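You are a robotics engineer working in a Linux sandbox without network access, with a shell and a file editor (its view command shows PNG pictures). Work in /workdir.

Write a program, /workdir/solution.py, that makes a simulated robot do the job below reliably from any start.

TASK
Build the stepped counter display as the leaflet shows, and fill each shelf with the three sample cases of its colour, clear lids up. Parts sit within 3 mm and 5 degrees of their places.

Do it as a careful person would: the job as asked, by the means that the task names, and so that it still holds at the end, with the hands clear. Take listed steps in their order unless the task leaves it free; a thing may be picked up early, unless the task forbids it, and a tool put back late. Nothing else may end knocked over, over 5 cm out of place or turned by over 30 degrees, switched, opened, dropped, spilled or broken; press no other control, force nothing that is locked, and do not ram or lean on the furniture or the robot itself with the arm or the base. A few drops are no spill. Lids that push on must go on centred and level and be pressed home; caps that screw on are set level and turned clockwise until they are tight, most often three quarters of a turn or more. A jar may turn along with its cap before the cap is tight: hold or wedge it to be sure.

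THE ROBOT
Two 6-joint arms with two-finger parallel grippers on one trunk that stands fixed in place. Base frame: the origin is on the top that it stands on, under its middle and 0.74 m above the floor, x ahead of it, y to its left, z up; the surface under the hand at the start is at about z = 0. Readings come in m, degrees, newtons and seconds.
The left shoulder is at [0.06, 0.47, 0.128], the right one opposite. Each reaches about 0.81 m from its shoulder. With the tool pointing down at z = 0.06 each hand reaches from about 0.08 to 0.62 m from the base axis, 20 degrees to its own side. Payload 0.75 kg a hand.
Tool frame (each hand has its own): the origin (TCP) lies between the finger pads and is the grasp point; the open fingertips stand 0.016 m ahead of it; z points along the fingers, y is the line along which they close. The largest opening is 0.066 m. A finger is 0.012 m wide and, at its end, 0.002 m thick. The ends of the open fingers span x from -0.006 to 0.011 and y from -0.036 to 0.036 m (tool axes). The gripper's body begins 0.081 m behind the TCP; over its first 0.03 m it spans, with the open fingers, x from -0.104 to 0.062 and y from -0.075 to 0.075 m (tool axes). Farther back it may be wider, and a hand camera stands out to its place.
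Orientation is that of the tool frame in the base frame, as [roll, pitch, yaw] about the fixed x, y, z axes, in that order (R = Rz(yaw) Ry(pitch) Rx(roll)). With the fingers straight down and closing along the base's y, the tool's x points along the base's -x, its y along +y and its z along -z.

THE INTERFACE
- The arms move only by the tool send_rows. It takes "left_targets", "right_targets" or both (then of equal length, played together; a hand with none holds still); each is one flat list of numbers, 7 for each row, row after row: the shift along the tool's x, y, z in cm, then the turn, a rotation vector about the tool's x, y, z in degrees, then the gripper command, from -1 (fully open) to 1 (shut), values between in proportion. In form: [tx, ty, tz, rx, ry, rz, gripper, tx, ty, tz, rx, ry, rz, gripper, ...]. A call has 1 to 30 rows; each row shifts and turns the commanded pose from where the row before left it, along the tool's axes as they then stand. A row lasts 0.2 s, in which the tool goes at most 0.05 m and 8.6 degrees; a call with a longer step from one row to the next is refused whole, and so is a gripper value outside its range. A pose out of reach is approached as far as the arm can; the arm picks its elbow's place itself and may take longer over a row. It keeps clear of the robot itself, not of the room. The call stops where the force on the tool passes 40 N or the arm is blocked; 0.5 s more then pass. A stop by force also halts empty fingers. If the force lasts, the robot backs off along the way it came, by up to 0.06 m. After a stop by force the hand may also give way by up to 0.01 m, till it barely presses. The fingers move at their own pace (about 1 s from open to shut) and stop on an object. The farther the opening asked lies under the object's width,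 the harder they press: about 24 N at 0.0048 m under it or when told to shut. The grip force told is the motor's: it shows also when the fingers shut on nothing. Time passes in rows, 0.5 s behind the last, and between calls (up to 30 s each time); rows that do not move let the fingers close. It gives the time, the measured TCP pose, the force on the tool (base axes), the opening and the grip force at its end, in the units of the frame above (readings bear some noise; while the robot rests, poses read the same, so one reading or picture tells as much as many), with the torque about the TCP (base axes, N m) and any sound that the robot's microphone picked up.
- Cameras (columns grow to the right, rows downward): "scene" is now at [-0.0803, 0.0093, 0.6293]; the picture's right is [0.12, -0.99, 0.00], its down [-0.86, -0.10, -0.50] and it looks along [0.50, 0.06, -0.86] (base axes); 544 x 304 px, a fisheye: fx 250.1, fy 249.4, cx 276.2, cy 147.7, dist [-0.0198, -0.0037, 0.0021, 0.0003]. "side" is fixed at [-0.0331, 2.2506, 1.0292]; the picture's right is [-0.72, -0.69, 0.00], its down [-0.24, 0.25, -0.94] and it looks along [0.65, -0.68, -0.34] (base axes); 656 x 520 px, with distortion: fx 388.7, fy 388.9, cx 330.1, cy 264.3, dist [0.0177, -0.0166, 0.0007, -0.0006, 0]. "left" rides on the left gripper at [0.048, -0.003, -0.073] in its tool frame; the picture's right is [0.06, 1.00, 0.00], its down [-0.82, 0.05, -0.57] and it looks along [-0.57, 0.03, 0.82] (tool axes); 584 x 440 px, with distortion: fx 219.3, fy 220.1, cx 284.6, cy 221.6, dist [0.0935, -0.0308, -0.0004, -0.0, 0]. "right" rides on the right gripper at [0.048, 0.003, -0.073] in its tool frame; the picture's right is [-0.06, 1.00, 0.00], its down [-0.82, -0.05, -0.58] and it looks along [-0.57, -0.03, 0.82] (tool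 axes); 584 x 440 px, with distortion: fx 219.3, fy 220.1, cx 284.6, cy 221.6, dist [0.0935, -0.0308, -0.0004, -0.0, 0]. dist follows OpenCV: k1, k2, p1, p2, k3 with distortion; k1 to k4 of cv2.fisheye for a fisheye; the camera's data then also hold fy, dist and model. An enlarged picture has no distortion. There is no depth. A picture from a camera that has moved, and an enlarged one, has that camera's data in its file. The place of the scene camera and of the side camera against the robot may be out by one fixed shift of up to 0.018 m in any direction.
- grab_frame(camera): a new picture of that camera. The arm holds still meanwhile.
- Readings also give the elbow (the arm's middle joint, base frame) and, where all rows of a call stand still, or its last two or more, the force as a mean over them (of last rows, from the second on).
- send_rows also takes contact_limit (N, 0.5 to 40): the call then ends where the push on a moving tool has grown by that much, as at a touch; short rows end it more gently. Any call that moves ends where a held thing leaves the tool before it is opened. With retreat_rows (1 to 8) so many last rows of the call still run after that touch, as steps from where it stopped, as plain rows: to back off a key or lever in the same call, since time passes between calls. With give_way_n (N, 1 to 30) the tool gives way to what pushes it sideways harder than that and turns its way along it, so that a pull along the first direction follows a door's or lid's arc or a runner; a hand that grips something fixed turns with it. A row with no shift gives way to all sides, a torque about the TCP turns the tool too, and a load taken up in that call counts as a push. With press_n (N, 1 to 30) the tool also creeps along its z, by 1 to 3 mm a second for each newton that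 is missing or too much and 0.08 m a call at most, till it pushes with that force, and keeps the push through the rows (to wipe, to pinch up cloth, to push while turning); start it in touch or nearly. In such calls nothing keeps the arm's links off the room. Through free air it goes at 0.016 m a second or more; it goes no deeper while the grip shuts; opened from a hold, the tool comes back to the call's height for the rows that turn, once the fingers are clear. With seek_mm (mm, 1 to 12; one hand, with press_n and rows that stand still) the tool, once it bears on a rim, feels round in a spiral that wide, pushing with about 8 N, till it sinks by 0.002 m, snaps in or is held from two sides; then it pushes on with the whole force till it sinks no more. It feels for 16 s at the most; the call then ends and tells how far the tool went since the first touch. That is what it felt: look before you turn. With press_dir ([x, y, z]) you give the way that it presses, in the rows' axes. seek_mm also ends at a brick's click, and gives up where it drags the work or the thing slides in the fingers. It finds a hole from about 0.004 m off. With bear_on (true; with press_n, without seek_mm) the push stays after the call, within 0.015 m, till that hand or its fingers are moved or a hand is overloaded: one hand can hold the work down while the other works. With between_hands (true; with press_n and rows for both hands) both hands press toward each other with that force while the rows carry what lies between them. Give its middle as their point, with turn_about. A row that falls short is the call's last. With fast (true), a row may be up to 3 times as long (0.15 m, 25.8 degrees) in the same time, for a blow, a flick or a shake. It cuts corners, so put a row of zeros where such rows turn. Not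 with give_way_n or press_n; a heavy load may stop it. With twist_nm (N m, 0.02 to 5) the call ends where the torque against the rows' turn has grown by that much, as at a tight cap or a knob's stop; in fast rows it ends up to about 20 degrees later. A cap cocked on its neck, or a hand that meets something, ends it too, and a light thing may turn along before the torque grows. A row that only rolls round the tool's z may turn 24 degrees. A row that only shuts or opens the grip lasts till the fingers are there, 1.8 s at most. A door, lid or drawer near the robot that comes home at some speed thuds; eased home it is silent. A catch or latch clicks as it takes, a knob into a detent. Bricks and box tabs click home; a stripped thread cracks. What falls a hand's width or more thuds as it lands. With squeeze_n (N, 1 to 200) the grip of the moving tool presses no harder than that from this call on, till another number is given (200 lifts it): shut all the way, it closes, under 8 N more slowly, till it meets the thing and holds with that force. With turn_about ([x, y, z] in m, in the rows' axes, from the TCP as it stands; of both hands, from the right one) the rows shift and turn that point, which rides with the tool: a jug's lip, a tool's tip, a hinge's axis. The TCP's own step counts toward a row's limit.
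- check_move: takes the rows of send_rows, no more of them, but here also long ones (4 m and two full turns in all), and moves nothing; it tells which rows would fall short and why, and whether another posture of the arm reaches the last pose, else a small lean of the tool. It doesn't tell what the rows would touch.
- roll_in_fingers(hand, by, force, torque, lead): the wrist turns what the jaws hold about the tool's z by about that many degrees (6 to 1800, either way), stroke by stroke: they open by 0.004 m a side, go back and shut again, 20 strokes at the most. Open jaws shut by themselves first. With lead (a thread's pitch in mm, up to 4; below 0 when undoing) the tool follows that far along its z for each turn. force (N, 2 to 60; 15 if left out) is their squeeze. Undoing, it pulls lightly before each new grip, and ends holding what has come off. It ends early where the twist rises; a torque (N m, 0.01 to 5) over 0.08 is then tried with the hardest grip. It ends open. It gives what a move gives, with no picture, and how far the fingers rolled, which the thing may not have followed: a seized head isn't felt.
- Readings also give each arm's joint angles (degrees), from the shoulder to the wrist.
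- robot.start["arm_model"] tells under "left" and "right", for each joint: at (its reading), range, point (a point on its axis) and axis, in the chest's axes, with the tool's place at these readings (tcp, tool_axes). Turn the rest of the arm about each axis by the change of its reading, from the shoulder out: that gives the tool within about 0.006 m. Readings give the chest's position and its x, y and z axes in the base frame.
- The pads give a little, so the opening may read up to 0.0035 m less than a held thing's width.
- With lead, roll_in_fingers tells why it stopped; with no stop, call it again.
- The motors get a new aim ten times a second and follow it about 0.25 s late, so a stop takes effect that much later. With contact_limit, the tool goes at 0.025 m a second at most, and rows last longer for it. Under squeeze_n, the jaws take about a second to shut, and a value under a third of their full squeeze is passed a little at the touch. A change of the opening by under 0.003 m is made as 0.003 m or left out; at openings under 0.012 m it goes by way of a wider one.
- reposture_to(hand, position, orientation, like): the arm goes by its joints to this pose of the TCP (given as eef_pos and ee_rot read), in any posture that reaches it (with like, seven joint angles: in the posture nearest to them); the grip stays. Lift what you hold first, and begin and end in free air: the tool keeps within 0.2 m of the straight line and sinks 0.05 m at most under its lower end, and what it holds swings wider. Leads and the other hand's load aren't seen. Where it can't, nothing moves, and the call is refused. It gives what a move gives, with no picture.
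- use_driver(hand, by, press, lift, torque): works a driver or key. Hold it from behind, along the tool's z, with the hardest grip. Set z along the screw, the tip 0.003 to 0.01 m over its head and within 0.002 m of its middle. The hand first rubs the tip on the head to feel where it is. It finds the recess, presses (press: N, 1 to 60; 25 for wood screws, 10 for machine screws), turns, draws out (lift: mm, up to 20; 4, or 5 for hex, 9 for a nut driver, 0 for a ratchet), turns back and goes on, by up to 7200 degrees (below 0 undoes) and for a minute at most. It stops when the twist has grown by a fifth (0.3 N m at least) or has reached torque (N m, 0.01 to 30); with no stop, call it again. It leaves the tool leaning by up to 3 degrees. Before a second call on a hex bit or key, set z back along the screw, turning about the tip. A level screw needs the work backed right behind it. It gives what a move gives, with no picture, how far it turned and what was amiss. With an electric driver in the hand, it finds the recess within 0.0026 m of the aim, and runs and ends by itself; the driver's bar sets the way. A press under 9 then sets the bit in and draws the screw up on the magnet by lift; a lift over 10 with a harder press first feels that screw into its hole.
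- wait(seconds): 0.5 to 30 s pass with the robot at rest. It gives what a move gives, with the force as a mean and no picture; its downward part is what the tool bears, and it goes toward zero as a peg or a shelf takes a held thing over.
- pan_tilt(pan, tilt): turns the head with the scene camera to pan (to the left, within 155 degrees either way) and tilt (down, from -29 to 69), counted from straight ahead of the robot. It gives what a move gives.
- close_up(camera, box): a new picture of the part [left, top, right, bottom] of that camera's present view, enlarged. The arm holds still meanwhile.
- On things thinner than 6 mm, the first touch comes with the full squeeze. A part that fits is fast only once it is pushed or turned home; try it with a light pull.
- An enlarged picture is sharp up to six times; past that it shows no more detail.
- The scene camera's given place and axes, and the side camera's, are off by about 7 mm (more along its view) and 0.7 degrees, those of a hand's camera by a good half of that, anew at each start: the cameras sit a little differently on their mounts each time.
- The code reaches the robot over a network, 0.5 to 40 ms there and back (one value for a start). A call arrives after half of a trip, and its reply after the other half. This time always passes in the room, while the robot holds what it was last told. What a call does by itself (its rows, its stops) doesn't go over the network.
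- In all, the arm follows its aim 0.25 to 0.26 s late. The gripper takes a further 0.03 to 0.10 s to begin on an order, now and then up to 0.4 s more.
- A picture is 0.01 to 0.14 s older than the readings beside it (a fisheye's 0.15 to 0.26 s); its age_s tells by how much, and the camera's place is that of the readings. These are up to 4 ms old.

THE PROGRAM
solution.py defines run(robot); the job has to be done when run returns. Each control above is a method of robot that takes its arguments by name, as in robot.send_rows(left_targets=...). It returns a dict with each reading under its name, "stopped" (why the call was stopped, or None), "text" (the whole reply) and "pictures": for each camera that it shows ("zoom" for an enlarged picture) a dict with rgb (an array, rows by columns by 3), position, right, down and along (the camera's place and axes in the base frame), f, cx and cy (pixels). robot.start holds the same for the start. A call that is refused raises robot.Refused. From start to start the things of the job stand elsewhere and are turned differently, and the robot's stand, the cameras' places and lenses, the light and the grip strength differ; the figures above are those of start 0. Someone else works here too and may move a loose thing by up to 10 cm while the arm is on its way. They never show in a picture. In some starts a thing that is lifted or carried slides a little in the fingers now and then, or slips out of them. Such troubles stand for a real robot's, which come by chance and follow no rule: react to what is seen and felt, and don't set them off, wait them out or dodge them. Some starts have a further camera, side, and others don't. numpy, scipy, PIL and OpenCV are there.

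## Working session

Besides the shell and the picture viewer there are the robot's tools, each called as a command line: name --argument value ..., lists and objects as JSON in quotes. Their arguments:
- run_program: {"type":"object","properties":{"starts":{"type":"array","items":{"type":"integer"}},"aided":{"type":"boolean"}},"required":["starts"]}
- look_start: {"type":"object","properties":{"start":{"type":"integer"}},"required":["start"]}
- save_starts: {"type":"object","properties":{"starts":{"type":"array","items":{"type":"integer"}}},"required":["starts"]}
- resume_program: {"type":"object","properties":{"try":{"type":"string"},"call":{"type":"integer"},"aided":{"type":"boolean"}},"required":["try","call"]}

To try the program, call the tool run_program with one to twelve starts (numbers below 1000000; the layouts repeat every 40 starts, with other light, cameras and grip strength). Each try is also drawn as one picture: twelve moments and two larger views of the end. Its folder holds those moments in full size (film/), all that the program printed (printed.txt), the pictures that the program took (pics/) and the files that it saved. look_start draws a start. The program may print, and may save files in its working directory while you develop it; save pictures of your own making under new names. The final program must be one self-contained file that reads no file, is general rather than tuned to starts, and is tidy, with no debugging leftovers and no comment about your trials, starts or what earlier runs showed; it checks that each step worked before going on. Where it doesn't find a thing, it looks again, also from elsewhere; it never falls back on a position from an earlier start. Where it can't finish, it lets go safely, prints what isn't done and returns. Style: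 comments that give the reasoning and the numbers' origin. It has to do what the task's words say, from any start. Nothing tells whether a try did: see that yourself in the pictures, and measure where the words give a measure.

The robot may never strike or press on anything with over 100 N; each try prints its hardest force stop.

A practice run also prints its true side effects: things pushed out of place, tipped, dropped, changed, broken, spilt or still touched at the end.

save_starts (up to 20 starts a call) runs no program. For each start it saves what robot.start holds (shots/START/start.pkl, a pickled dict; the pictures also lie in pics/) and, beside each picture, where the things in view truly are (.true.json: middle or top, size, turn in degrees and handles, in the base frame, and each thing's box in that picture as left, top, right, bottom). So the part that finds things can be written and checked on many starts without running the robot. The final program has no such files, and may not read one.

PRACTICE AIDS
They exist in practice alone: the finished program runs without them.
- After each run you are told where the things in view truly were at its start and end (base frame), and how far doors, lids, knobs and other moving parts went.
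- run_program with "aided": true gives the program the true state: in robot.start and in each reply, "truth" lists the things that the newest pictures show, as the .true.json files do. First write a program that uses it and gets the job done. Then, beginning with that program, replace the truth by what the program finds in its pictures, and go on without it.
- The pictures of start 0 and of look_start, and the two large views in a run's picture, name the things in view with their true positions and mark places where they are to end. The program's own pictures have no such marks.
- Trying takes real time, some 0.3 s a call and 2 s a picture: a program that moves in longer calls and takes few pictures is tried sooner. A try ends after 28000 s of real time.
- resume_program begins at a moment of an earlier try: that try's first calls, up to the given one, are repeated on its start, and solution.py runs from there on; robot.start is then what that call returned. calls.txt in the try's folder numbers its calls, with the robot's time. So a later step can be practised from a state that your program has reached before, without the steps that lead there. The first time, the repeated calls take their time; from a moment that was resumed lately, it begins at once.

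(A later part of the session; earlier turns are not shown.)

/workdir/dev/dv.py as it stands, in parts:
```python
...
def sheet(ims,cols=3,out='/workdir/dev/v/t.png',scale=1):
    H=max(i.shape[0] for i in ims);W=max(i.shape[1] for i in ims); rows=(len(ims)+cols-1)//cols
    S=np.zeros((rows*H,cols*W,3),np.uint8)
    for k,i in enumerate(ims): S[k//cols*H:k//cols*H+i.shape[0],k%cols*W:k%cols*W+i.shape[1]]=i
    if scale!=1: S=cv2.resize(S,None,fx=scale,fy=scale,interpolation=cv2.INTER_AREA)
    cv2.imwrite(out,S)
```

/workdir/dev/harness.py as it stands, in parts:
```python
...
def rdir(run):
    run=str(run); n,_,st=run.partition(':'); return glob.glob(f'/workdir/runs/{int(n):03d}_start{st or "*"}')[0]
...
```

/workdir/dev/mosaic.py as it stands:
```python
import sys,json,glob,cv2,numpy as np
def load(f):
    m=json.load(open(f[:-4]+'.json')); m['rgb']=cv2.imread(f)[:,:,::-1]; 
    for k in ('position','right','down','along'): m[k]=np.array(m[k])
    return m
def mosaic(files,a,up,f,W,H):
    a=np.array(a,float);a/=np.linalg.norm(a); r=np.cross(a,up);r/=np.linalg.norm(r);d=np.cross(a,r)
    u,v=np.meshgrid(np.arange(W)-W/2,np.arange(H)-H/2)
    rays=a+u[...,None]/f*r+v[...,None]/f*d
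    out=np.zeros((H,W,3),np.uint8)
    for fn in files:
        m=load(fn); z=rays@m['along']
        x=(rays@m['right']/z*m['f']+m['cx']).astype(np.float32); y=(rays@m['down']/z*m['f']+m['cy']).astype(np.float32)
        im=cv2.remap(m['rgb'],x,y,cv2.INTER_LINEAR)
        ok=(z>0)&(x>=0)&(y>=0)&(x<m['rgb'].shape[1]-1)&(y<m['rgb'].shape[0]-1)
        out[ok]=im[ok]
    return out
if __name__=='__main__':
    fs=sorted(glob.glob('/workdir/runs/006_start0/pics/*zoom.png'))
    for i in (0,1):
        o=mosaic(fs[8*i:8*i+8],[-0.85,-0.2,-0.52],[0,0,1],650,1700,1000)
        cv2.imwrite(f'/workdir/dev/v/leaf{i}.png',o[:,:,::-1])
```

```bash
cd /workdir/src; cat c_vision.py
```

```text
from a_geom import *


# ------------------------------------------------------------------ fitting edge models to pictures

# Range of hue (degrees) and least saturation after white balance. Wood (27 to 39) and yellow (41 to 50) lie close,
# so shapes have to tell them apart; shadows are warm, so these two need more saturation.
HUES = {'wood': (18, 44, 0.26), 'yellow': (38, 62, 0.26), 'pink': (-48, 4, 0.16), 'teal': (148, 196, 0.16),
        'blue': (198, 238, 0.2)}
# Weights on red, green and blue that sum to zero: grey gives 0, the named colour a large value.
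TINT = {'wood': np.array([1, 0, -1]), 'pink': np.array([1, -1, 0]),
        'teal': np.array([-1, 0.7, 0.3]), 'yellow': np.array([0.5, 0.5, -1]), 'blue': np.array([-1, 0, 1])}


def rounded(half_x, half_y, radius=0.0):
    """The corners of a rectangle, counter-clockwise; a rounded corner is drawn as three chords."""
    return np.array([[sx * (half_x - radius) + radius * np.cos(a), sy * (half_y - radius) + radius * np.sin(a)]
                     for k, (sx, sy) in enumerate([(1, 1), (-1, 1), (-1, -1), (1, -1)])
                     for a in ((np.array([0, 30, 60, 90]) + 90 * k) * DEG if radius else [0])])


class Solid:
    """A convex piece: its planes, its corners, and dots along its edges for testing clearance."""

    def __init__(self, corners, clear):
        hull = ConvexHull(corners)
        self.corners, self.clear = corners, clear
        self.planes = np.unique(hull.equations.round(7), axis=0)
        self.middle = corners.mean(0)
        self.radius = norm(corners - self.middle).max()
        on = np.abs(corners @ self.planes[:, :3].T + self.planes[:, 3]) < 1e-6
        self.dots = np.concatenate([np.linspace(corners[i], corners[j], int(norm(corners[i] - corners[j]) / (6 * MM)) + 2)
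                                    for i, j in combinations(range(len(corners)), 2) if (on[i] & on[j]).sum() > 1])

    def distance(self, points):
        """From each point to the surface, below 0 inside; near corners it errs on the short side."""
        return (points @ self.planes[:, :3].T + self.planes[:, 3]).max(1)


class Shape:
    """The edges that a camera can find on a thing, and the convex solids that it is made of. Given in mm.

    An edge may name the side on which the thing's colour shows stronger (a lit top face against a side
    face or the background). That tells apart edges which run close together.
    """

    def __init__(self, turns=1):
        self.edges, self.rich_side = np.zeros((0, 2, 3)), np.zeros((0, 3))
        self.solids = []
        self.alike = [flat(0, 0, 0, 360 * k / turns) for k in range(turns)]  # the turns that change nothing

    def line(self, a, b, rich=(0, 0, 0)):
        self.edges = np.r_[self.edges, np.array([[a, b]], float) * MM]
        self.rich_side = np.r_[self.rich_side, [unit(rich)]]

    def ring(self, half_x, half_y, z, rich=None, radius=0.0, at=(0, 0)):
        """A level rectangle. rich: 'in', 'out' or 'up'."""
        points = np.insert(rounded(half_x, half_y, radius) + at, 2, z, axis=1)
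        for a, b in zip(points, np.roll(points, -1, 0)):
            inward = np.cross(UP, b - a)
            self.line(a, b, {'in': inward, 'out': -inward, 'up': UP, None: 0 * UP}[rich])

    def posts(self, half_x, half_y, low, high):
        for x, y in rounded(half_x, half_y):
            self.line((x, y, low), (x, y, high))

    def box(self, xs, ys, zs):
        self.hull(list(product(xs, ys, zs)))

    def hull(self, corners, clear=False):
        self.solids.append(Solid(np.array(corners, float) * MM, clear))

    @cached_property
    def corners(self):
        return np.concatenate([solid.corners for solid in self.solids])

    @cached_property
    def middle(self):
        return (self.corners.min(0) + self.corners.max(0)) / 2

    @cached_property
    def radius(self):
        return norm(self.corners - self.middle).max()

    def centred(self, at, turn):
        """The pose with that turn which has the middle at this point."""
        return pose(at, turn) @ pose(-self.middle)

    def turns_by(self, way):
        """The turns about its three axes that move its corners this far."""
        return way / norm(np.ptp(self.corners, axis=0) / 2 * (1 - np.eye(3)))

    @cached_property
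    def painted(self):
        """Dots where the thing has its colour: throughout the solids that are not clear."""
        low, high = self.corners.min(0), self.corners.max(0)
        dots = np.stack(np.meshgrid(*np.linspace(low, high, 23)[1::2].T), -1).reshape(-1, 3)
        return dots[np.min([solid.distance(dots) for solid in self.solids if not solid.clear], 0) < 0]


class Body:
    """A thing, a hand or a camera: its pose on its parent (None: in the base frame), and its shape."""

    def __init__(self, name, shape=None, local=None, parent=None, colour=None):
        self.name, self.shape, self.parent, self.colour = name, shape, parent, colour
        self.local = np.eye(4) if local is None else local
        self.seat = None  # a part's true place on its parent, once it is fitted

    @property
    def T(self):
        return self.local if self.parent is None else self.parent.T @ self.local

    @property
    def askew(self):
        """Whether it is a part that lies anyhow on another thing: not on a seat, or not yet known to be."""
        return bool(self.colour and self.parent and self.parent.shape) and self.seat is None

    def put(self, T, parent=None):
        self.parent = parent
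        self.local = T if parent is None else inv(parent.T) @ T

    def rides_on(self, other):
        return self is other or (self.parent is not None and self.parent.rides_on(other))


def camera_pose(picture):
    axes = Rotation.from_matrix(np.c_[picture['right'], picture['down'], picture['along']])
    return pose(picture['position'], axes.as_matrix())


def box_around(points, lens, aspect, least):
    """The box in a camera's plain picture that takes in the points (given in the camera's frame)."""
    across = norm(points[:, :2]) + 1e-9
    angle = np.arctan2(across, points[:, 2]).clip(0, 1.1)
    radius = angle if lens.get('model') == 'fisheye' else np.tan(angle)
    radius = radius * (1 + lens['dist'][0] * radius.clip(0, 1) ** 2)
    size = np.array(lens['rgb'].shape[1::-1])
    pixels = (points[:, :2] * (radius / across * lens['f'])[:, None] + (lens['cx'], lens['cy'])).clip(0, size)
    low, high = pixels.min(0), pixels.max(0)
    half = np.minimum(max(*((high - low) / (1, aspect)), least) * np.array([1, aspect]), size) / 2
    middle = ((low + high) / 2).clip(half, size - half)
    return np.r_[middle - half, middle + half].round().astype(int).tolist()


def white_of(pixels):
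    """The light's colour from pixels that are mostly table, which is a light grey."""
    brightness = pixels.sum(-1)
    white = np.median(pixels[brightness >= np.percentile(brightness, 60)], 0)
    return white / 150


class View:
    """A picture without distortion, and the camera that took it (x right, y down, z along)."""

    def __init__(self, picture, camera, white=(1, 1, 1)):
        self.camera = camera
        self.rgb = (picture['rgb'] / np.asarray(white)).astype(np.float32)
        self.f, self.centre = picture['f'], np.array([picture['cx'], picture['cy']])
        self.size = np.array(self.rgb.shape[1::-1])
        # In the logarithm a shadow changes no edge's contrast; the 20 keeps the grain of dark places down.
        self.log = np.log(self.rgb + 20)
        self.blurred = {}

    def project(self, points):
        local = carry(inv(self.camera.T), points)
        return local[..., :2] / np.maximum(local[..., 2:], 1e-4) * self.f + self.centre

    def rays(self, pixels):
        xy = (np.asarray(pixels, float) - self.centre) / self.f
        return np.concatenate([xy, np.ones_like(xy[..., :1])], -1) @ self.camera.T[:3, :3].T

    def sample(self, image, pixels):
        pixels = pixels.astype(np.float32)
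        return cv2.remap(image, pixels[..., 0], pixels[..., 1], cv2.INTER_LINEAR, borderMode=cv2.BORDER_REPLICATE)

    def on_level(self, pixel, z):
        """The point at height z that a pixel shows."""
        eye, ray = self.camera.T[:3, 3], self.rays(pixel)
        return eye + ray * (z - eye[2]) / np.minimum(ray[..., 2:], -1e-3)

    def shows(self, points):
        pixels = self.project(points)
        return ((pixels > 0) & (pixels < self.size)).all()

    @cached_property
    def hsv(self):
        return cv2.split(cv2.cvtColor(cv2.GaussianBlur(self.rgb, (0, 0), 1.0), cv2.COLOR_RGB2HSV))

    def coloured(self, colour):
        """The pixels of that colour."""
        hue, saturation, value = self.hsv
        low, high, least = HUES[colour]
        return ((hue - low) % 360 < high - low) & (saturation * value > least * value + 2) & (value > 20)

    def covered(self, bodies, grow=0):
        """The pixels that the bodies cover."""
        mask = np.zeros(self.rgb.shape[:2], np.uint8)
        for body in bodies:
            for solid in body.shape.solids:
                corners = carry(body.T, solid.corners)
                if carry(inv(self.camera.T), corners)[:, 2].min() > 0.005:
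                    cv2.fillConvexPoly(mask, cv2.convexHull(self.project(corners).round().astype(np.int32)), 1)
        return cv2.dilate(mask, np.ones((2 * grow + 1, 2 * grow + 1))) > 0

    @cached_property
    def edge_maps(self):
        """For 12 directions, at half size: how clearly (0 to 1) an edge of that direction passes near each pixel."""
        soft = cv2.GaussianBlur(self.log, (0, 0), 1.3)
        gx, gy = cv2.Sobel(soft, -1, 1, 0) / 8, cv2.Sobel(soft, -1, 0, 1) / 8
        a, b = (cv2.GaussianBlur(m.sum(2), (0, 0), 1.2) for m in (gx * gx - gy * gy, 2 * gx * gy))
        size, angle = np.hypot(a, b) ** 0.5, np.arctan2(b, a)
        size /= size + 0.02 + cv2.GaussianBlur(size, (0, 0), 6)
        return [cv2.GaussianBlur(np.float32(size * np.exp(8 * (np.cos(angle - k * np.pi / 6) - 1))), (0, 0), 1.5)[::2, ::2]
                for k in range(12)]

    def blurred_maps(self, blur):
        """The edge maps blurred by so many of their pixels, inside a rim of zeros."""
        if blur not in self.blurred:
            self.blurred[blur] = np.array([np.pad(cv2.GaussianBlur(m, (0, 0), blur + 0.1) * (1 + blur / 2), 1)
                                           for m in self.edge_maps])
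        return self.blurred[blur]


def hidden(points, camera, bodies):
    """Which of the points one of the bodies hides from the camera; the hand that carries it hides none."""
    blocked, eye = np.zeros(len(points), bool), camera.T[:3, 3]
    reach = norm(points - eye)
    rays = (points - eye) / reach[:, None]
    for body in (body for body in bodies if not camera.rides_on(body)):
        T = body.T
        solids = [solid for solid in body.shape.solids if not solid.clear]
        middles = carry(T, [solid.middle for solid in solids]) - eye
        along = (rays @ middles.T).clip(0, reach[:, None])
        aside = (middles ** 2).sum(1) - 2 * along * (rays @ middles.T) + along ** 2
        for solid, near in zip(solids, (aside < np.array([solid.radius for solid in solids]) ** 2).T):
            near &= ~blocked
            if near.any():
                normals = solid.planes[:, :3] @ T[:3, :3].T
                # The solids count as 0.15 mm smaller, so that none hides its own edges.
                outside = (points[near] - T[:3, 3]) @ normals.T + solid.planes[:, 3] + 0.15 * MM
                rate = (eye - points[near]) @ normals.T
                cross = -outside / np.where(np.abs(rate) < 1e-9, 1e-9, rate)
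                enter = np.where(rate <= -1e-9, cross, 0).max(1).clip(0)
                blocked[near] = enter < np.where(rate > -1e-9, cross, 1).min(1)
    return blocked


def clearance(movers, obstacles, enough):
    """The least distance between two sets of bodies, below 0 where they overlap; at most enough."""
    def placed(bodies):
        solids = [(body.T, solid) for body in bodies for solid in body.shape.solids]
        return solids, np.reshape([carry(T, s.middle) for T, s in solids], (-1, 3)), np.array([s.radius for _, s in solids])

    (ours, here, size), (theirs, there, bulk) = placed(movers), placed(obstacles)
    apart = norm(here[:, None] - there) - size[:, None] - bulk
    for i, j in np.argwhere(apart < enough):
        (A, a), (B, b) = ours[i], theirs[j]
        across = inv(B) @ A
        if (carry(across, a.corners) @ b.planes[:, :3].T + b.planes[:, 3]).min(0).max() < enough:
            enough = min(enough, b.distance(carry(across, a.dots)).min(), a.distance(carry(inv(across), b.dots)).min())
    return enough


class Pieces:
    """The short pieces of one body's edges that a view should show."""
    LENGTH = 16  # pixels

    def __init__(self, view, body, blockers, border=4):
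        self.view, self.body = view, body
        eye = view.camera.T
        ends = carry(body.T, body.shape.edges)
        along = np.linspace(0, 1, 9)[:, None]
        probes = ends[:, None, 0] * (1 - along) + ends[:, None, 1] * along
        depth = carry(inv(eye), probes)[..., 2].clip(0.04).min(1)
        count = np.ceil(norm(ends[:, 1] - ends[:, 0]) * view.f / depth / self.LENGTH).astype(int).clip(1, 60)
        self.edge = np.repeat(np.arange(len(count)), count)
        self.share = 1 / count[self.edge]
        self.part = (np.arange(len(self.edge)) - (np.cumsum(count) - count)[self.edge] + 0.5) * self.share
        self.place(body.shape.edges)
        points, reach = carry(body.T, self.points), self.half @ body.T[:3, :3].T
        pixels = view.project(points)
        keep = (carry(inv(eye), points)[:, 2] > 0.02) & (pixels > border).all(1) & (pixels < view.size - border).all(1)
        keep &= norm(view.project(points + reach) - pixels) > 1.5
        ends = np.concatenate([(points + side * reach)[keep] for side in (-0.7, 0.7)])
        keep[keep] = ~hidden(ends, view.camera, blockers).reshape(2, -1).any(0)
        self.edge, self.part, self.share = self.edge[keep], self.part[keep], self.share[keep]
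        self.place(body.shape.edges)

    def place(self, edges):
        a, b = edges[self.edge, 0], edges[self.edge, 1]
        self.points, self.half = a + (b - a) * self.part[:, None], (b - a) * self.share[:, None] / 2

    def pixels(self):
        return self.view.project(carry(self.body.T, self.points))

    def aim(self):
        self.origin = self.pixels()
        self.reach = self.view.project(carry(self.body.T, self.points + self.half)) - self.origin
        self.normal = unit(self.reach)[:, ::-1] * [1, -1]
        self.kind = np.round(np.arctan2(*self.normal.T[::-1]) / DEG / 15).astype(int) % 12  # which edge map it is on
        self.length = np.minimum(2 * norm(self.reach) / self.LENGTH, 1)

    def scan(self, width):
        """Finds the steps of colour across each piece, to a fraction of a pixel."""
        self.aim()
        across = np.arange(-width - 4, width + 5)
        line = self.origin[:, None] + self.normal[:, None] * across[:, None]
        profile = np.mean([self.view.sample(self.view.log, line + t * self.reach[:, None])
                           for t in np.linspace(-0.8, 0.8, 9)], 0)
        step = norm(gaussian_filter1d(profile, 1.0, axis=1, order=1))
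        before, here, after = step[:, 2:-4], step[:, 3:-3], step[:, 4:-2]
        self.offsets = across[3:-3] + 0.5 * (before - after) / np.minimum(before - 2 * here + after, -1e-9)
        # A crisp edge stands out from its flanks; the soft edge of a shadow does not.
        crisp = here - 0.5 * np.minimum(step[:, :-6], step[:, 6:])
        peak = (here >= before) & (here > after)
        self.clarity = np.where(peak, crisp ** 2 / (crisp ** 2 + 0.014 ** 2), 0)
        self.offsets = np.where(peak, self.offsets, 1e3)
        if self.body.colour and self.body.T[2, 2] > 0.8:  # the light comes from above
            rich = self.body.shape.rich_side[self.edge] * MM
            side = ((self.view.project(carry(self.body.T, self.points + rich)) - self.origin) * self.normal).sum(1)
            rise = gaussian_filter1d(np.exp(profile) @ TINT[self.body.colour], 1.0, axis=1, order=1)[:, 3:-3]
            self.clarity[rise * side[:, None] < -1e-3] *= 0.15

    def match(self, tolerance):
        """For each piece the way to the likeliest step, and how much that counts."""
        miss = self.offsets - ((self.pixels() - self.origin) * self.normal).sum(1)[:, None]
        merit = self.clarity * np.exp(-0.5 * (miss / tolerance) ** 2)
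        best = (np.arange(len(miss)), merit.argmax(1))
        return np.where(merit[best] > 1e-4, miss[best], 0), merit[best] * self.length

    def motions(self, free):
        """The pieces in the camera's frame, and how they move there with each free pose: pieces x 3 x (6 a pose)."""
        eye = self.view.camera.T
        points = carry(self.body.T, self.points)
        motions = np.zeros((len(points), 3, 6 * len(free)))
        for k, node in enumerate(free):
            sign = self.body.rides_on(node) - self.view.camera.rides_on(node)
            if sign:
                shift = sign * eye[:3, :3].T @ node.T[:3, :3]
                motions[..., 6 * k:6 * k + 3] = shift
                motions[..., 6 * k + 3:6 * k + 6] = np.cross(carry(inv(node.T), points)[:, None], shift)
        return carry(inv(eye), points), motions

    def slopes(self, free):
        """How the pieces move in the picture with each free pose."""
        points, motions = self.motions(free)
        x, y, z = points.T
        return np.stack([np.c_[1 / z, 0 * z, -x / z ** 2], np.c_[0 * z, 1 / z, -y / z ** 2]], 1) * self.view.f @ motions

    def scorer(self, free, thinning):
        """A function that tells, for many steps of the free poses at once, about how many pieces would lie on an edge."""
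        self.aim()
        view = self.view
        points, motions, kinds, lengths = (column[::thinning] for column in (*self.motions(free), self.kind, self.length))

        def score(steps, blur):
            maps = view.blurred_maps(blur)
            x, y, z = np.moveaxis(np.float32(points[..., None]) + np.float32(motions) @ np.float32(steps.T), 1, 0)
            scale = np.float32(view.f / 2) / np.maximum(z, 0.01)
            u, v = ((a * scale + np.float32(centre / 2 + 1.5)).astype(np.int32).clip(0, size - 1)
                    for a, centre, size in zip((x, y), view.centre, maps.shape[:0:-1]))
            return 3 * thinning * lengths @ maps[kinds[:, None], v, u]  # the maps are about a third on an edge
        return score


class Fit:
    """Moves the free bodies till the edges of the given ones lie on the edges in the views.

    sights: (view, bodies) pairs. free: {body: spread of its pose as it is believed now}; a spread is six standard
    deviations or a root of their covariance.
    """
    NOISE = 1.0  # pixels; more than the grain gives, as the errors along an edge are not independent

    def __init__(self, sights, free, blockers):
        self.sights, self.free, self.blockers = sights, list(free), blockers
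        self.believed = self.state()
        self.weight = np.linalg.inv(block_diag(*(s @ s.T if s.ndim > 1 else np.diag(s ** 2) for s in free.values())))
        self.pieces = []

    def state(self):
        return [node.local for node in self.free]

    def restore(self, state):
        for node, local in zip(self.free, state):
            node.local = local

    def drift(self):
        return np.concatenate([to_step(inv(a) @ b) for a, b in zip(self.believed, self.state())])

    def cut(self, sights, border=4):
        pieces = [Pieces(view, body, self.blockers, border) for view, bodies in sights for body in bodies
                  if len(body.shape.edges)]
        return [p for p in pieces if len(p.points)]

    def solve(self, rows, misses, weights):
        normal = self.weight.copy()
        pull = -self.weight @ self.drift()
        for row, miss, weight in zip(rows, misses, weights):
            normal += (row.T * weight) @ row
            pull += (row.T * weight) @ miss
        steps = np.linalg.solve(normal, pull).reshape(-1, 6)
        self.restore([local @ from_step(step) for local, step in zip(self.state(), steps)])

    def refine(self, stages=((8, 3.5), (5, 1.8), (3, 1.0)), sights=None):
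        for width, tolerance in stages:
            self.pieces = self.cut(sights or self.sights)
            for p in self.pieces:
                p.scan(width)
            rows = [np.einsum('ni,nij->nj', p.normal, p.slopes(self.free)) for p in self.pieces]
            for _ in range(5):
                found = [p.match(tolerance) for p in self.pieces]
                self.solve(rows, [m for m, _ in found], [w / (self.NOISE * tolerance) ** 2 for _, w in found])
        return self

    def tally(self, *bodies):
        """How much edge (in pieces) was found where it should be, and how much should be there, of these bodies or all."""
        pieces = [p for p in self.pieces if not bodies or p.body in bodies]
        return sum(p.match(1.0)[1].sum() for p in pieces), sum(p.length.sum() for p in pieces)

    def quality(self, *bodies):
        found, expected = self.tally(*bodies)
        return found / (expected + 3)

    def merit(self, factor=1):
        """Edge that shows counts for the present poses; edge that does not, and the way from the belief, against."""
        found, expected = self.tally()
        return factor * (found - 0.2 * expected) - 0.5 * self.drift() @ self.weight @ self.drift()

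    def search(self, view, bodies, radius, starts=None, paint=None, judge=lambda: 1, keep=5):
        """For a first guess that is up to radius pixels off: from each start, slides the edges over the
        picture; then refines the best few matches and keeps the one that shows the most edge.

        paint: how well each pixel suits the last of the bodies. judge: a factor on a refined match's merit.
        """
        r = int(radius) // 2
        maps = [np.pad(m, 2 * r + 2) for m in view.edge_maps]
        if paint is not None:
            paint = np.pad(paint[::2, ::2].astype(np.float32), 2 * r + 2)

        def window(image, pixel):
            u, v = (np.round(pixel.clip(-2 * r, view.size + 2 * r) / 2).astype(int) + r + 2).tolist()
            return image[v:v + 2 * r + 1, u:u + 2 * r + 1]

        guesses = []
        for start in starts or [self.state()]:
            self.restore(start)
            pieces = self.cut([(view, bodies)], border=-r)
            if not pieces:
                continue
            for p in pieces:
                p.aim()
            pixels, kinds, lengths = (np.concatenate([getattr(p, a) for p in pieces]) for a in ('origin', 'kind', 'length'))
            score = sum((window(maps[kind], pixel) - 0.04) * length for pixel, kind, length in zip(pixels, kinds, lengths))
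            if paint is not None:
                dots = view.project(carry(bodies[-1].T, bodies[-1].shape.painted))
                score *= 0.1 + np.mean([window(paint, dot) for dot in dots[::len(dots) // 30 + 1]], 0)
            peaks = np.argwhere(score == cv2.dilate(score, np.ones((5, 5))))
            for v, u in peaks[np.argsort(-score[tuple(peaks.T)])[:keep]]:
                guesses.append((score[v, u], start, pieces, pixels + 2 * np.array([u - r, v - r])))
        results, tried = [(-np.inf, self.believed, self.believed)], []
        for _, start, pieces, target in sorted(guesses, key=lambda guess: -guess[0])[:5 * keep]:
            self.believed = start
            self.restore(start)
            for _ in range(3):
                rows = np.concatenate([p.slopes(self.free) for p in pieces]).reshape(2 * len(target), -1)
                miss = target - np.concatenate([p.pixels() for p in pieces])
                self.solve([rows], [miss.ravel()], [np.full(miss.size, 2.0 / len(target))])
            outline = np.concatenate([view.project(carry(body.T, body.shape.corners)) for body in bodies])
            if any(np.median(norm(outline - other)) < 4 for other in tried):
                continue
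            tried.append(outline)
            self.refine(((12, 5.0), (8, 3.0), (4, 1.3)), [(view, bodies)])
            results.append((self.merit(judge()), start, self.state()))
            if len(tried) == keep:
                break
        _, self.believed, best = max(results, key=lambda result: result[0])
        self.restore(best)
        return self

    def hunt(self, keep=8):
        """For a first guess as rough as its spread: scores many random poses on the edge maps, lets the
        best climb by ever smaller random steps, refines the few highest and keeps the one with the most edge."""
        pieces = self.cut(self.sights, border=-10)
        self.results = []  # DBG
        if not pieces:
            return self
        thinning = sum(len(p.points) for p in pieces) // 400 + 1
        scorers = [p.scorer(self.free, thinning) for p in pieces]
        slopes = np.concatenate([p.slopes(self.free) for p in pieces])
        stiffness = np.einsum('nij,nik->jk', slopes, slopes) / len(slopes)
        random, count = np.random.default_rng(0), len(self.weight)
        steps = np.zeros((1, count))
        # Pixels that a step moves the edges by, blur of the maps, tries from each pose, poses kept.
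        for stride, blur, tries, kept in ((999, 3, 16000, 150), (5, 2, 40, 100), (3, 1, 40, 60), (2, 0, 40, 40), (1, 0, 40, 40)):
            scatter = np.linalg.inv(self.weight + stiffness / stride ** 2)
            moves = np.r_[random.multivariate_normal(np.zeros(count), scatter, tries - 1), np.zeros((1, count))]
            tried = (steps[:, None] + moves).reshape(-1, count)
            scores = sum(score(tried, blur) for score in scorers) - 0.3 * (tried @ self.weight * tried).sum(1)
            best = scores.reshape(-1, tries).argmax(1) + tries * np.arange(len(steps)) if len(steps) > 1 else np.arange(tries)
            steps = tried[best[np.argsort(-scores[best])[:kept]]]
        start, chosen, results = self.state(), [], []
        for step in [np.zeros(count), *steps]:
            if len(chosen) < keep and all((step - other) @ stiffness @ (step - other) > 6 for other in chosen):
                chosen.append(step)
                self.restore([local @ from_step(s) for local, s in zip(start, step.reshape(-1, 6))])
                results.append((self.refine(((6, 2.5), (4, 1.3))).merit(), self.state()))
        self.results = [round(float(results[0][0])), round(float(max(r[0] for r in results)))]  # DBG
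        self.restore(max(results, key=lambda result: result[0])[1])
        return self
```

```bash
cd /workdir/dev; cat harness.py; echo ------; cat whole.py; echo ------; cat slips.py; echo -----; cat ms.py; echo ----; cat fal3.py; echo; ls /workdir/runs | tail -12; ls /workdir/runs/066_start61 | head -30; ls /workdir/runs/066_start61 | wc -l
```

```text
# development wrapper: counts calls, saves state, looks (for offline replay) and overlays
import sys,pickle,os,traceback; sys.path.insert(0,'/workdir/src'); sys.path.insert(0,'/workdir/dev')
import c_vision
from dv import *
class Proxy:
    def __init__(s,robot,n=0): s.__dict__.update(robot=robot,n=n,start=robot.start,Refused=robot.Refused,last=robot.start,tape=None)
    def __getattr__(s,name):
        if name.startswith('__'): raise AttributeError(name)
        def f(**k):
            s.n+=1; s.last=r=getattr(s.robot,name)(**k)
            if s.tape is not None: s.tape.append(pack(r))
            return r
        return f
    def __reduce__(s): return (int,())
def pack(r):
    r={k:v for k,v in r.items() if k!='text'}
    if r.get('pictures'): r['pictures']={c:{**m,'rgb':cv2.imencode('.png',m['rgb'])[1]} for c,m in r['pictures'].items()}
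    return r
def dumps(s,*extra):
    views,s.views=s.views,[]
    for o in (s,*s.arms):
        if o.lens is not None: o.lens={**o.lens,'rgb':np.zeros(o.lens['rgb'].shape[:2]+(0,))}
    b=pickle.dumps((s,*extra)); s.views=views; return b
def save(s,tag):
    open(f'state_{tag}.pkl','wb').write(dumps(s,s.robot.n)); log('STATE',tag,'call',s.robot.n)
def rdir(run):
    run=str(run); n,_,st=run.partition(':'); return glob.glob(f'/workdir/runs/{int(n):03d}_start{st or "*"}')[0]
def load_state(robot,run,tag):
    s,n=pickle.load(open(f'{rdir(run)}/state_{tag}.pkl','rb')); s.robot=Proxy(robot,n); renew(s)
    for a in s.arms: a.robot=s.robot
    return s
class Tape:
    def __init__(s,t): s.t=list(t)
    def __getattr__(s,name):
        def f(**k):
            r=dict(s.t.pop(0))
            if r.get('pictures'): r['pictures']={c:{**m,'rgb':cv2.imdecode(m['rgb'],1)} for c,m in r['pictures'].items()}
            return r
        return f
def load_look(run,k):
    b,tape=pickle.load(open(f'{rdir(run)}/look{k:03d}.pkl','rb')); s,a,kw=pickle.loads(b); s.robot=Tape(tape); return renew(s),a,kw
K=[0]
def picture(fit,label=''):
    ims=[draw(v,fit.pieces,label,1.4) for v,_ in fit.sights]
    H=max(i.shape[0] for i in ims); return np.hstack([np.pad(i,((0,H-i.shape[0]),(0,0),(0,0))) for i in ims])
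def watch(cls):
    look=cls.look
    def wrapped(self,*a,**k):
        K[0]+=1; self.last_fit=None; b=dumps(self,a,k); self.robot.tape=[]; log('   ov',K[0],'after call',self.robot.n)
        try: return look(self,*a,**k)
        finally:
            pickle.dump((b,self.robot.tape),open(f'look{K[0]:03d}.pkl','wb')); self.robot.tape=None
            if self.last_fit: cv2.imwrite(f'ov{K[0]:03d}.jpg',picture(self.last_fit,f'{K[0]} {a[1].name}')); self.last_fit=None
    cls.look=wrapped
    def checkpoint(self): self.count=getattr(self,'count',0)+1; save(self,str(self.count))
    cls.checkpoint=checkpoint
    from e_arm import Trouble
    def loud(f):
        def g(*a):
            try: return f(*a)
            except Trouble: raise
            except Exception: log('CRASH',traceback.format_exc()[-1500:]); raise
        return g
    for n in('step','recover','first_survey'): setattr(cls,n,loud(getattr(cls,n)))
def guarded(f):
    def run(robot):
        try: f(robot)
        except Exception: print(traceback.format_exc()[-900:])
    return run
def renew(s):
    import d_shapes as D
    new={n:getattr(D,n+'_shape')() for n in('plinth','cheek','shelf','case','header','easel')}; s.shapes.update(new)
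    for t in s.things:
        if t.name in new: t.shape=new[t.name]
        if not hasattr(t,'seat'): t.seat=pose((0,np.sign(t.local[1,3])*.088,.008)) if t.name=='cheek' else None
        if t.seat is not None and t.name=='cheek': t.seat[2,3]=D.BOARD*MM
        if t.seat is not None and t.name=='shelf': t.seat[2,3]=(D.BOARD+D.STEPS[t.colour][1])*MM
    return s
_renew=renew
def renew(s):
    for k,v in dict(tried=[],fallen=None).items():
        if not hasattr(s,k): setattr(s,k,v)
    return _renew(s)
def go_on(s,steps,trouble=None):
    """the build loop, for so many steps"""
    from e_arm import Trouble
    fewest=len(s.places())
    for _ in range(steps):
        s.checkpoint()
        try:
            if trouble: s.recover(trouble); trouble=None
            if not s.step(): break
        except Trouble as new: log('TROUBLE',new); print('T:',str(new)[:70]); trouble=new; s.troubles+=1
        if len(s.places())<fewest: s.troubles,s.tried,fewest=0,[],len(s.places())
    print('places left',len(s.places()))
_renew2=renew
def renew(s):
    from g_plan import GRIPS
    for a in s.arms:
        if not hasattr(a,'width'): a.width=a.held and GRIPS[a.held.name][0]
    if s.__dict__.get('fallen'): s.fallen.shape=_renew2(s).shapes[s.fallen.name]
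    return _renew2(s)
def keep(cls,name):
    f=getattr(cls,name)
    def g(s,*a):
        from a_geom import log
        n=s.robot.n; open(f'{name[:5]}{n}.pkl','wb').write(dumps(s,*a)); s.last_fit=None
        q=f(s,*a); log('  pkl',name[:5],n)
        if s.last_fit: cv2.imwrite(f'{name[:5]}{n}.jpg',picture(s.last_fit,f'{n}'))
        s.last_fit=None; return q
    setattr(cls,name,g)
------
import sys; sys.path.insert(0,'/workdir/dev')
from drops import *
C.update(kinds=())
@guarded
def run(robot): i_build.run(Proxy(robot))
------
# forced slips on the way: the fingers open a little in mid-travel
import sys; sys.path.insert(0,'/workdir/dev')
from harness import *
import i_build,collections
from i_build import *
watch(Builder)
C=dict(count=dict(shelf=2),span=(0.15,1.0),seed=0,stop=None)
keep(Builder,'match_fallen'); keep(Builder,'sight_fallen')
done=collections.Counter(); trav=Builder.travel; ins=Builder.insert; armed=[None]; call=Proxy.__getattr__; R=[None]
def insert(s,arm,base,seat):
    k=len(s.places()); R[0]=R[0] or np.random.default_rng([C['seed'],int(abs(s.robot.start['left_eef_pos'][0])*1e4)])
    if base.rides_on(s.plinth) and done[k]<C['count'].get(arm.held.name,0) and gap(arm.held.T,base.T@seat)[0]>120:
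        done[k]+=1; armed[0]=arm
    try: return ins(s,arm,base,seat)
    finally: armed[0]=None
Builder.insert=insert
def ga(p,name):
    f=call(p,name)
    def g(**k):
        arm=armed[0]
        if name!='send_rows' or not arm or arm.name+'_targets' not in k: return f(**k)
        armed[0]=None; key=arm.name+'_targets'; rows=np.reshape(k[key],(-1,7)); way=np.cumsum(norm(rows[:,:3]))
        at=int(np.searchsorted(way,way[-1]*R[0].uniform(*C['span']))); log('SLIP',arm.held.name,at,len(rows))
        rows=np.r_[rows,[[0]*6+[1]]*4][:at+2]; rows[at:,6]=1-2*(GRIPS[arm.held.name][0]+8)/66
        f(**{key:rows[-30:].ravel().tolist()} ) if len(rows)<=30 else (f(**{key:rows[:-30].ravel().tolist()}),f(**{key:rows[-30:].ravel().tolist()}))
        r=dict(f(**{key:[0]*6+[1]})); r['stopped']='forced: the held thing left the tool'; return r
    return g
Proxy.__getattr__=ga
step=Builder.step
def st(s):
    if C['stop'] and s.places() and s.places()[0][0] in C['stop']: return False
    return step(s)
Builder.step=st
def run(robot): i_build.run(Proxy(robot))
-----
import cv2,numpy as np,glob,sys,re
ims=[]
for a in sys.argv[1:]:
    if ':' in a: d='../runs/%03d_start%s'%(int(a.split(':')[0]),a.split(':')[1]); continue
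    im=cv2.imread(glob.glob(f'{d}/*[ht]{a}.jpg')[0])
    for i in range(0,im.shape[1],584):
        p=im[:,i:i+584]; k=min(380/p.shape[1],300/p.shape[0]); p=cv2.resize(p,None,fx=k,fy=k,interpolation=cv2.INTER_AREA)
        ims.append(np.pad(p,((0,300-p.shape[0]),(0,380-p.shape[1]),(0,0))))
while len(ims)%4: ims.append(ims[0]*0)
cv2.imwrite('v/t.png',np.vstack([np.hstack(ims[i:i+4]) for i in range(0,len(ims),4)]))
----
# python3 fal3.py RUN:start n n ...   replays sight<n> and the following match
from harness import *
import time,f_scene,re
from f_scene import *
if 'v' in sys.argv: f_scene.log=print
else: f_scene.log=lambda *a:0
ims=[]
def fresh(s,p): renew(s); p.shape=s.shapes[p.name]
def tilt(T): return round(np.arccos(T[2,2])/DEG)
for a in sys.argv[1:]:
    if ':' in a: d=rdir(a); continue
    if a=='v': continue
    s,part,view=pickle.load(open(f'{d}/sight{a}.pkl','rb')); fresh(s,part); t=time.time(); s.last_fit=None; G=s.sight_fallen(part,view); part.local=(G or [part.T])[0]
    print(d[-11:],a,'sighted',show(part.T)[:3],tilt(part.T),'%.2f'%(s.last_fit.quality() if s.last_fit else 0),'%.0fs'%(time.time()-t),end=' | '); rest=part.T
    m=min((int(re.findall(r'(\d+)\.pkl',f)[0]) for f in glob.glob(f'{d}/match*.pkl')),key=lambda m:(m<int(a),m))
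    s,part,*_,views=pickle.load(open(f"{d}/match{m}.pkl","rb")); fresh(s,part); t=time.time(); q=s.match_fallen(part,rest,G[:8],views)
    print('match',m,round(q,2),show(part.T)[:3],tilt(part.T),'%.0fs'%(time.time()-t),flush=True)
    im=picture(s.last_fit,f'{a} {q:.2f}')
    for i in range(0,im.shape[1],584):
        p=im[:,i:i+584]; k=min(380/p.shape[1],300/p.shape[0]); p=cv2.resize(p,None,fx=k,fy=k,interpolation=cv2.INTER_AREA)
        ims.append(np.pad(p,((0,300-p.shape[0]),(0,380-p.shape[1]),(0,0))))
while len(ims)%4: ims.append(ims[0]*0)
cv2.imwrite('v/t.png',np.vstack([np.hstack(ims[i:i+4]) for i in range(0,len(ims),4)]))

061_start62
061_start66
061_start69
062_start62
063_start69
064_start60
065_start61
065_start63
065_start64
066_start61
066_start63
066_start64
calls.txt
film
film.png
log.txt
look001.pkl
look002.pkl
look003.pkl
look004.pkl
look005.pkl
look006.pkl
look007.pkl
look008.pkl
look009.pkl
look010.pkl
look011.pkl
look012.pkl
look013.pkl
look014.pkl
look015.pkl
look016.pkl
look017.pkl
look018.pkl
look019.pkl
look020.pkl
look021.pkl
look022.pkl
look023.pkl
look024.pkl
look025.pkl
look026.pkl
318
```

```bash
cd /workdir/dev; grep -n -E "pkl match|fallen case|FILL case|PLACED case|RESCUE|TROUBLE|SLIP" ../runs/066_start61/log.txt | cut -c1-150 | sed -n 18,90p; cat ov.py
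```

```text
656:TROUBLE the left arm stopped: forced: the held thing left the tool
676:  pkl match 772
677:fallen case 0.78 [-9.3, 3.7, 25.6, -111.6, -128.8, -1.2] [410.9, 139.7, 27.1, -63.5, -158.4, 3.5]
679:FILL case pink [0.0, 54.0, 4.0] left 0 [410.9, 139.7, 27.1, -63.5, -158.4, 3.5] False
681:RESCUE left [-0.0, -9.9, 0.9, -23.5, 23.5, 87.8] 35 [593.2, 331.5, 4.0, 0.0, 0.0, 179.2] 90
687:TROUBLE the case is not where it was
707:  pkl match 802
708:fallen case 0.88 [5.4, 9.8, 24.6, -172.2, -1.2, -13.4] [411.2, 139.9, 26.6, -63.5, -156.6, 4.9]
710:FILL case pink [0.0, 54.0, 4.0] left 0 [411.2, 139.9, 26.6, -63.5, -156.6, 4.9] False
712:RESCUE left [-0.0, -5.3, -2.7, -35.2, -35.2, -84.9] 35 [472.7, 332.9, 4.0, -0.0, 0.0, -0.7] 90
731:TROUBLE the pink case had to be laid down anew
751:  pkl match 853
752:fallen case 0.7 [-12.5, -13.3, 20.7, -69.0, 70.2, 69.9] [472.4, 332.8, 22.7, -68.5, 70.6, 69.4]
754:FILL case pink [0.0, 54.0, 4.0] left 0.37 [472.4, 332.8, 22.7, -68.5, 70.6, 69.4] [-6.8, 0.0, 25.9, 0.0, 140.0, -0.0]
786:PLACED case pink [-0.1  0.5  0.2] 0.5
788:FILL case pink [0.0, -54.0, 4.0] left 0.89 [514.9, 285.2, 4.0, 0.0, -0.0, 84.0] [-1.7, 0.0, 24.9, -179.3, 0.0, 15.7]
804:SLIP case 13 19
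805:TROUBLE the left arm stopped: forced: the held thing left the tool
824:  pkl match 940
825:fallen case 0.52 [-1.2, 12.0, 6.4, 27.1, 23.4, 51.6] [519.8, 182.9, 14.4, -6.1, 49.4, 158.8]
827:FILL case pink [0.0, -54.0, 4.0] left 0.89 [519.8, 182.9, 14.4, -6.1, 49.4, 158.8] [-0.0, -1.7, 24.9, 122.0, 122.0, -10.7]
859:PLACED case pink [ 0.6 -0.2 -1.3] 5.6
861:FILL case pink [0.0, -54.0, 4.0] left 0.53 [460.5, 27.1, 37.7, -5.1, -2.0, 29.8] [-0.0, -1.7, 28.4, 122.0, 122.0, -10.7]
864:PLACED case pink [-0.2  0.1 -0.9] 6.8
900:PLACED case pink [-0.1 -0.3  0.4] 0.6
902:FILL case pink [0.0, 0.0, 4.0] left 0.89 [605.8, 220.8, 4.0, 0.0, 0.0, 82.5] [-0.0, -1.7, 24.9, 122.0, 122.0, -10.7]
918:SLIP case 13 19
919:TROUBLE the left arm stopped: forced: the held thing left the tool
937:  pkl match 1084
938:fallen case 0.48 [-8.3, 4.9, -3.1, -0.7, 0.6, 133.2] [570.0, 71.7, 0.9, -1.0, 0.4, 173.8]
940:FILL case pink [0.0, 0.0, 4.0] left 0.51 [570.0, 71.7, 0.9, -1.0, 0.4, 173.8] [-0.0, -5.5, 26.1, -107.3, 107.3, 33.8]
972:PLACED case pink [-0.5  0.3  0.2] 0.4
974:FILL case teal [0.0, 54.0, 4.0] left 0.85 [448.6, 227.5, 4.0, 0.0, 0.0, 17.7] [0.0, 1.2, 25.8, 116.4, 116.4, -20.5]
993:SLIP case 16 20
994:TROUBLE the left arm stopped: forced: the held thing left the tool
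1011:  pkl match 1173
1012:fallen case 0.61 [-8.0, -5.1, 6.9, -16.4, -16.1, -90.9] [419.2, -15.5, 60.9, -11.0, -18.6, -61.3]
1014:FILL case teal [0.0, 54.0, 4.0] right 0.49 [419.2, -15.7, 61.1, -11.0, -18.6, -61.4] [-0.0, -4.1, 26.1, -110.4, 110.4, 29.6]
1049:PLACED case teal [0.  0.5 0.2] 0.4
1051:FILL case teal [0.0, -54.0, 4.0] left 0.83 [368.3, 278.2, 0.0, 0.0, 0.0, 31.3] [-2.7, 0.0, 26.0, 0.0, 155.0, -0.0]
1068:SLIP case 20 26
1069:TROUBLE the left arm stopped: forced: the held thing left the tool
1085:  pkl match 1265
1086:fallen case 0.55 [-29.0, -3.4, 15.8, -25.4, -109.4, 1.5] [451.0, 52.7, 72.1, -68.4, -87.1, -29.3]
1088:FILL case teal [0.0, -54.0, 4.0] left 0.57 [451.2, 52.4, 72.4, -68.6, -87.0, -29.5] [8.1, -0.0, 25.5, -166.3, 0.0, 68.9]
1095:TROUBLE the left arm stopped: stopped in row 3 (left hand): the force on the tool passed its limit at 46 N (the readings are from after the stop)
1108:FILL case teal [0.0, -54.0, 4.0] left 0 [451.0, 48.5, 52.7, -66.6, -103.2, -32.6] False
1110:RESCUE left [12.0, 0.0, 4.5, -0.0, -90.0, -0.0] 35 [537.8, 264.3, 4.0, 0.0, 0.0, 89.9] 40
1124:TROUBLE the fingers missed the case
1137:FILL case teal [0.0, -54.0, 4.0] left 0 [451.5, 43.2, 51.4, -66.5, -115.0, -31.5] False
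1139:RESCUE left [17.6, -0.0, 8.9, -109.6, 0.0, 142.8] 35 [537.9, 279.5, 4.0, 0.0, 0.0, 180.0] 40
1152:TROUBLE the fingers do not get round the case
1165:FILL case teal [0.0, -54.0, 4.0] left 0 [457.1, 34.9, 44.9, -69.3, -117.2, -25.6] False
1167:TROUBLE no hand can bring the teal case to its place
1180:FILL case teal [0.0, -54.0, 4.0] left 0 [457.1, 34.7, 44.8, -69.3, -117.2, -25.6] False
1182:TROUBLE no hand can bring the teal case to its place
1195:FILL case teal [0.0, -54.0, 4.0] left 0 [457.2, 34.5, 44.8, -69.3, -117.2, -25.5] False
1197:TROUBLE no hand can bring the teal case to its place
1210:FILL case teal [0.0, -54.0, 4.0] left 0 [457.3, 34.4, 44.8, -69.3, -117.2, -25.5] False
1212:TROUBLE no hand can bring the teal case to its place
1225:FILL case teal [0.0, -54.0, 4.0] left 0 [457.5, 34.2, 44.7, -69.2, -117.2, -25.5] False
1227:TROUBLE no hand can bring the teal case to its place
1240:FILL case teal [0.0, -54.0, 4.0] left 0 [457.5, 34.1, 44.7, -69.2, -117.2, -25.4] False
1242:TROUBLE no hand can bring the teal case to its place
# python3 ov.py RUN[:start] n n ... [r]   (r: replay the looks with the present code)
from harness import *
import time,a_geom
ks=[int(k) for k in sys.argv[2:] if k!='r']; ims=[]
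for k in ks:
    if 'r' in sys.argv:
        import h_work; h_work.log=print
        s,a,kw=load_look(sys.argv[1],k); t=time.time(); im=picture(s.look(*a,**kw),f'{k} {a[1].name}'); print('  %.1fs'%(time.time()-t))
    else: im=cv2.imread(f'{rdir(sys.argv[1])}/ov{k:03d}.jpg')
    ims+=[im[:,i:i+584] for i in range(0,im.shape[1],584)]
sheet(ims,2 if len(ims)<5 else 3,scale=1 if len(ims)<5 else 0.8)
```

```bash
cd /workdir/dev; sed -n 936,973p ../runs/066_start61/log.txt | cut -c1-170; sed -n 678,690p ../runs/066_start61/log.txt | cut -c1-200; cat dv.py
```

```text
  guesses [(21, 0.48, 1), (21, 0.48, 1), (21, 0.48, 1), (21, 0.48, 1), (21, 0.48, 1), (21, 0.48, 1), (21, 0.69, 176), (20, 0.68, 177), (20, 0.68, 177), (20, 0.67, 172), (
  pkl match 1084
fallen case 0.48 [-8.3, 4.9, -3.1, -0.7, 0.6, 133.2] [570.0, 71.7, 0.9, -1.0, 0.4, 173.8]
display [('ch', 0.63), ('ch', 0.71), ('sh', 0.88), ('sh', 0.96), ('sh', 0.85), ('ca', 0.55), ('ca', 0.45)]
FILL case pink [0.0, 0.0, 4.0] left 0.51 [570.0, 71.7, 0.9, -1.0, 0.4, 173.8] [-0.0, -5.5, 26.1, -107.3, 107.3, 33.8]
   ov 95 after call 1088
look left case q0.40 all0.56 [[93, 93], [91, 92]]  by [0.0, -0.3, -0.2, 0.0, -0.3, -0.1] 
  steer [-5.5, 0.2, -8.9, -0.7, -0.2, 0.2]
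  steer [-1.1, -0.1, -2.7, -0.8, -0.2, 0.2]
  steer [0.5, -0.1, -0.2, -0.7, -0.1, 0.1]
   ov 96 after call 1093
look left case q0.40 all0.54 [[78, 78], [89, 89]]  by [-0.3, -0.3, 0.2, -0.1, 0.2, 0.0] 
  steer [-6.1, -0.1, -9.7, -0.7, 0.0, 0.1]
  steer [-2.5, 0.7, -3.8, -1.0, -0.1, 0.2]
  steer [-0.3, -0.4, 0.3, -0.9, 0.0, 0.1]
  steer [-4.9, -0.4, -6.3, -0.9, 0.0, 0.1]
  steer [-2.7, -0.2, -2.7, -0.9, -0.1, 0.2]
  steer [-0.7, -0.2, -0.3, -1.0, -0.1, 0.2]
at case [-0.7, -0.2, -0.3, -1.0, -0.1, 0.2]
opening 33.9
lifted 33.9 [570.2, 71.6, 35.0, -1.2, -0.0, 173.7]
   ov 97 after call 1103
look left shelf q0.69 all0.67 [[294, 294], [44, 44], [47, 47], [47, 47], [187, 187]] held0.42 by [0.0, -0.2, 0.2, -0.0, 0.2, 0.0] [0.2, 0.4, -0.7, -0.6, -0.8, -0.7]
  seen [1.9, -1.5, 49.8, 0.7, 0.2, 0.7]
  steer [-0.4, -0.2, 0.7, 0.0, 0.0, -0.0]
   ov 98 after call 1108
look left shelf q0.66 all0.64 [[280, 280], [53, 53], [55, 56], [55, 55], [161, 161]] held0.39 by [0.3, 0.0, -0.0, 0.0, -0.2, 0.0] [0.2, 0.5, -0.6, 0.4, 0.1, -0.6]
  seen [-0.3, -0.8, 15.1, -0.7, -0.8, -0.6]
  steer [-0.3, -0.8, 3.1, -0.7, -0.8, -0.6]
  steer [-0.3, -0.1, 0.4, -0.1, -0.2, -0.0]
  lower [0.2, -1.5, 4.3] [-0.2, -1.0, 2.5] [-0.3, -0.2, 1.6] [-0.4, 0.1, 1.5] [-0.5, 0.9, 1.5] [-0.6, 1.5, 1.4] [-0.7, 2.0, 1.3]
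   ov 99 after call 1122
look left shelf q0.70 all0.65 [[264, 264], [49, 49], [51, 51], [51, 51], [160, 160]] held0.37 by [0.1, 0.4, 0.2, -0.0, 0.0, -0.1] [-0.0, 0.4, -0.2, 0.6, 0.1, -0.5]
  seen [-0.3, 0.7, 1.0, 0.4, -0.2, 0.3]
   ov 100 after call 1129
look left case q0.41 all0.65 [[300, 300], [187, 188], [70, 72]]  by [-0.2, -0.1, -0.0, 0.1, -0.0, 0.1] 
PLACED case pink [-0.5  0.3  0.2] 0.4
STATE 23 call 1133
display [('ch', 0.62), ('ch', 0.72), ('sh', 0.87), ('sh', 0.96), ('sh', 0.85)]
FILL case pink [0.0, 54.0, 4.0] left 0 [410.9, 139.7, 27.1, -63.5, -158.4, 3.5] False
rescue 0.43 948 88
RESCUE left [-0.0, -9.9, 0.9, -23.5, 23.5, 87.8] 35 [593.2, 331.5, 4.0, 0.0, 0.0, 179.2] 90
   ov 64 after call 776
look left case q0.81 all0.76 [[92, 93], [12, 20]]  by [1.0, 0.6, -0.9, -0.0, 0.1, 0.1] 
  steer [-0.2, 0.6, -0.8, -0.6, -0.2, -0.3]
   ov 65 after call 780
look left case q0.00 all0.72 [[91, 91], []]  by [0.3, -0.0, 0.3, -0.0, -0.1, 0.1] 
TROUBLE the case is not where it was
STATE 16 call 783
refind plinth wood q0.84 c0.76 [-0.1, -0.0, 0.5, 0.0, -0.1, 0.1] 
refind easel None q0.78 c1.00 [0.0, -0.0, 0.0, -0.0, 0.0, 0.0] 
import sys,glob,json; sys.path.insert(0,'/workdir/src')
from c_vision import *
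from mosaic import load
np.set_printoptions(precision=2,suppress=True,linewidth=160)
def rpic(run,n,start=None): return load(glob.glob(f'/workdir/runs/{run:03d}_start{"*" if start is None else start}/pics/{n:03d}_*.png')[0])
def cam_T(m):
    R=np.c_[m['right'],m['down'],m['along']]; u,_,v=np.linalg.svd(R); return pose(m['position'],u@v)
def draw(view,pieces,label='',gain=1.3):
    im=np.ascontiguousarray(np.clip((view.rgb/255.)**(1/gain)*255,0,255).astype(np.uint8)[:,:,::-1])
    for p in pieces:
        if p.view is not view: continue
        w=p.match(1.0)[1]/np.maximum(p.length,1e-3) if hasattr(p,'offsets') else np.ones(len(p.points))
        a=view.project(carry(p.body.T,p.points-0.6*p.half));b=view.project(carry(p.body.T,p.points+0.6*p.half))
        for x,y,k in zip(a,b,w): cv2.line(im,tuple((x*16).astype(int)),tuple((y*16).astype(int)),(0,255,0) if k>0.35 else (0,0,255),1,cv2.LINE_AA,4)
    cv2.putText(im,label,(3,14),0,0.5,(0,255,255),1)
    return im
def sheet(ims,cols=3,out='/workdir/dev/v/t.png',scale=1):
    H=max(i.shape[0] for i in ims);W=max(i.shape[1] for i in ims); rows=(len(ims)+cols-1)//cols
    S=np.zeros((rows*H,cols*W,3),np.uint8)
    for k,i in enumerate(ims): S[k//cols*H:k//cols*H+i.shape[0],k%cols*W:k%cols*W+i.shape[1]]=i
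    if scale!=1: S=cv2.resize(S,None,fx=scale,fy=scale,interpolation=cv2.INTER_AREA)
    cv2.imwrite(out,S)
```

```bash
cd /workdir/dev; cat > raw.py <<'E'
# python3 raw.py RUN:start lookN ... : the plain pictures of these looks
from harness import *
ims=[]
for a in sys.argv[1:]:
    if ':' in a: run=a; continue
    b,tape=pickle.load(open(f'{rdir(run)}/look{int(a):03d}.pkl','rb'))
    P=[cv2.imdecode(r['pictures']['zoom']['rgb'],1)[:,:,::-1] for r in tape if r.get('pictures') and 'zoom' in r['pictures']]
    for p in P[1:]:
        k=min(380/p.shape[1],300/p.shape[0]); p=cv2.resize(p,None,fx=k,fy=k,interpolation=cv2.INTER_AREA)
        p=np.pad(p,((0,300-p.shape[0]),(0,380-p.shape[1]),(0,0))); cv2.putText(p,a,(3,14),0,0.5,(0,255,255),1); ims.append(p)
sheet(ims,4)
E
python3 raw.py 66:61 95 96 99 100 64 65 94
```

```text
(no output)
```

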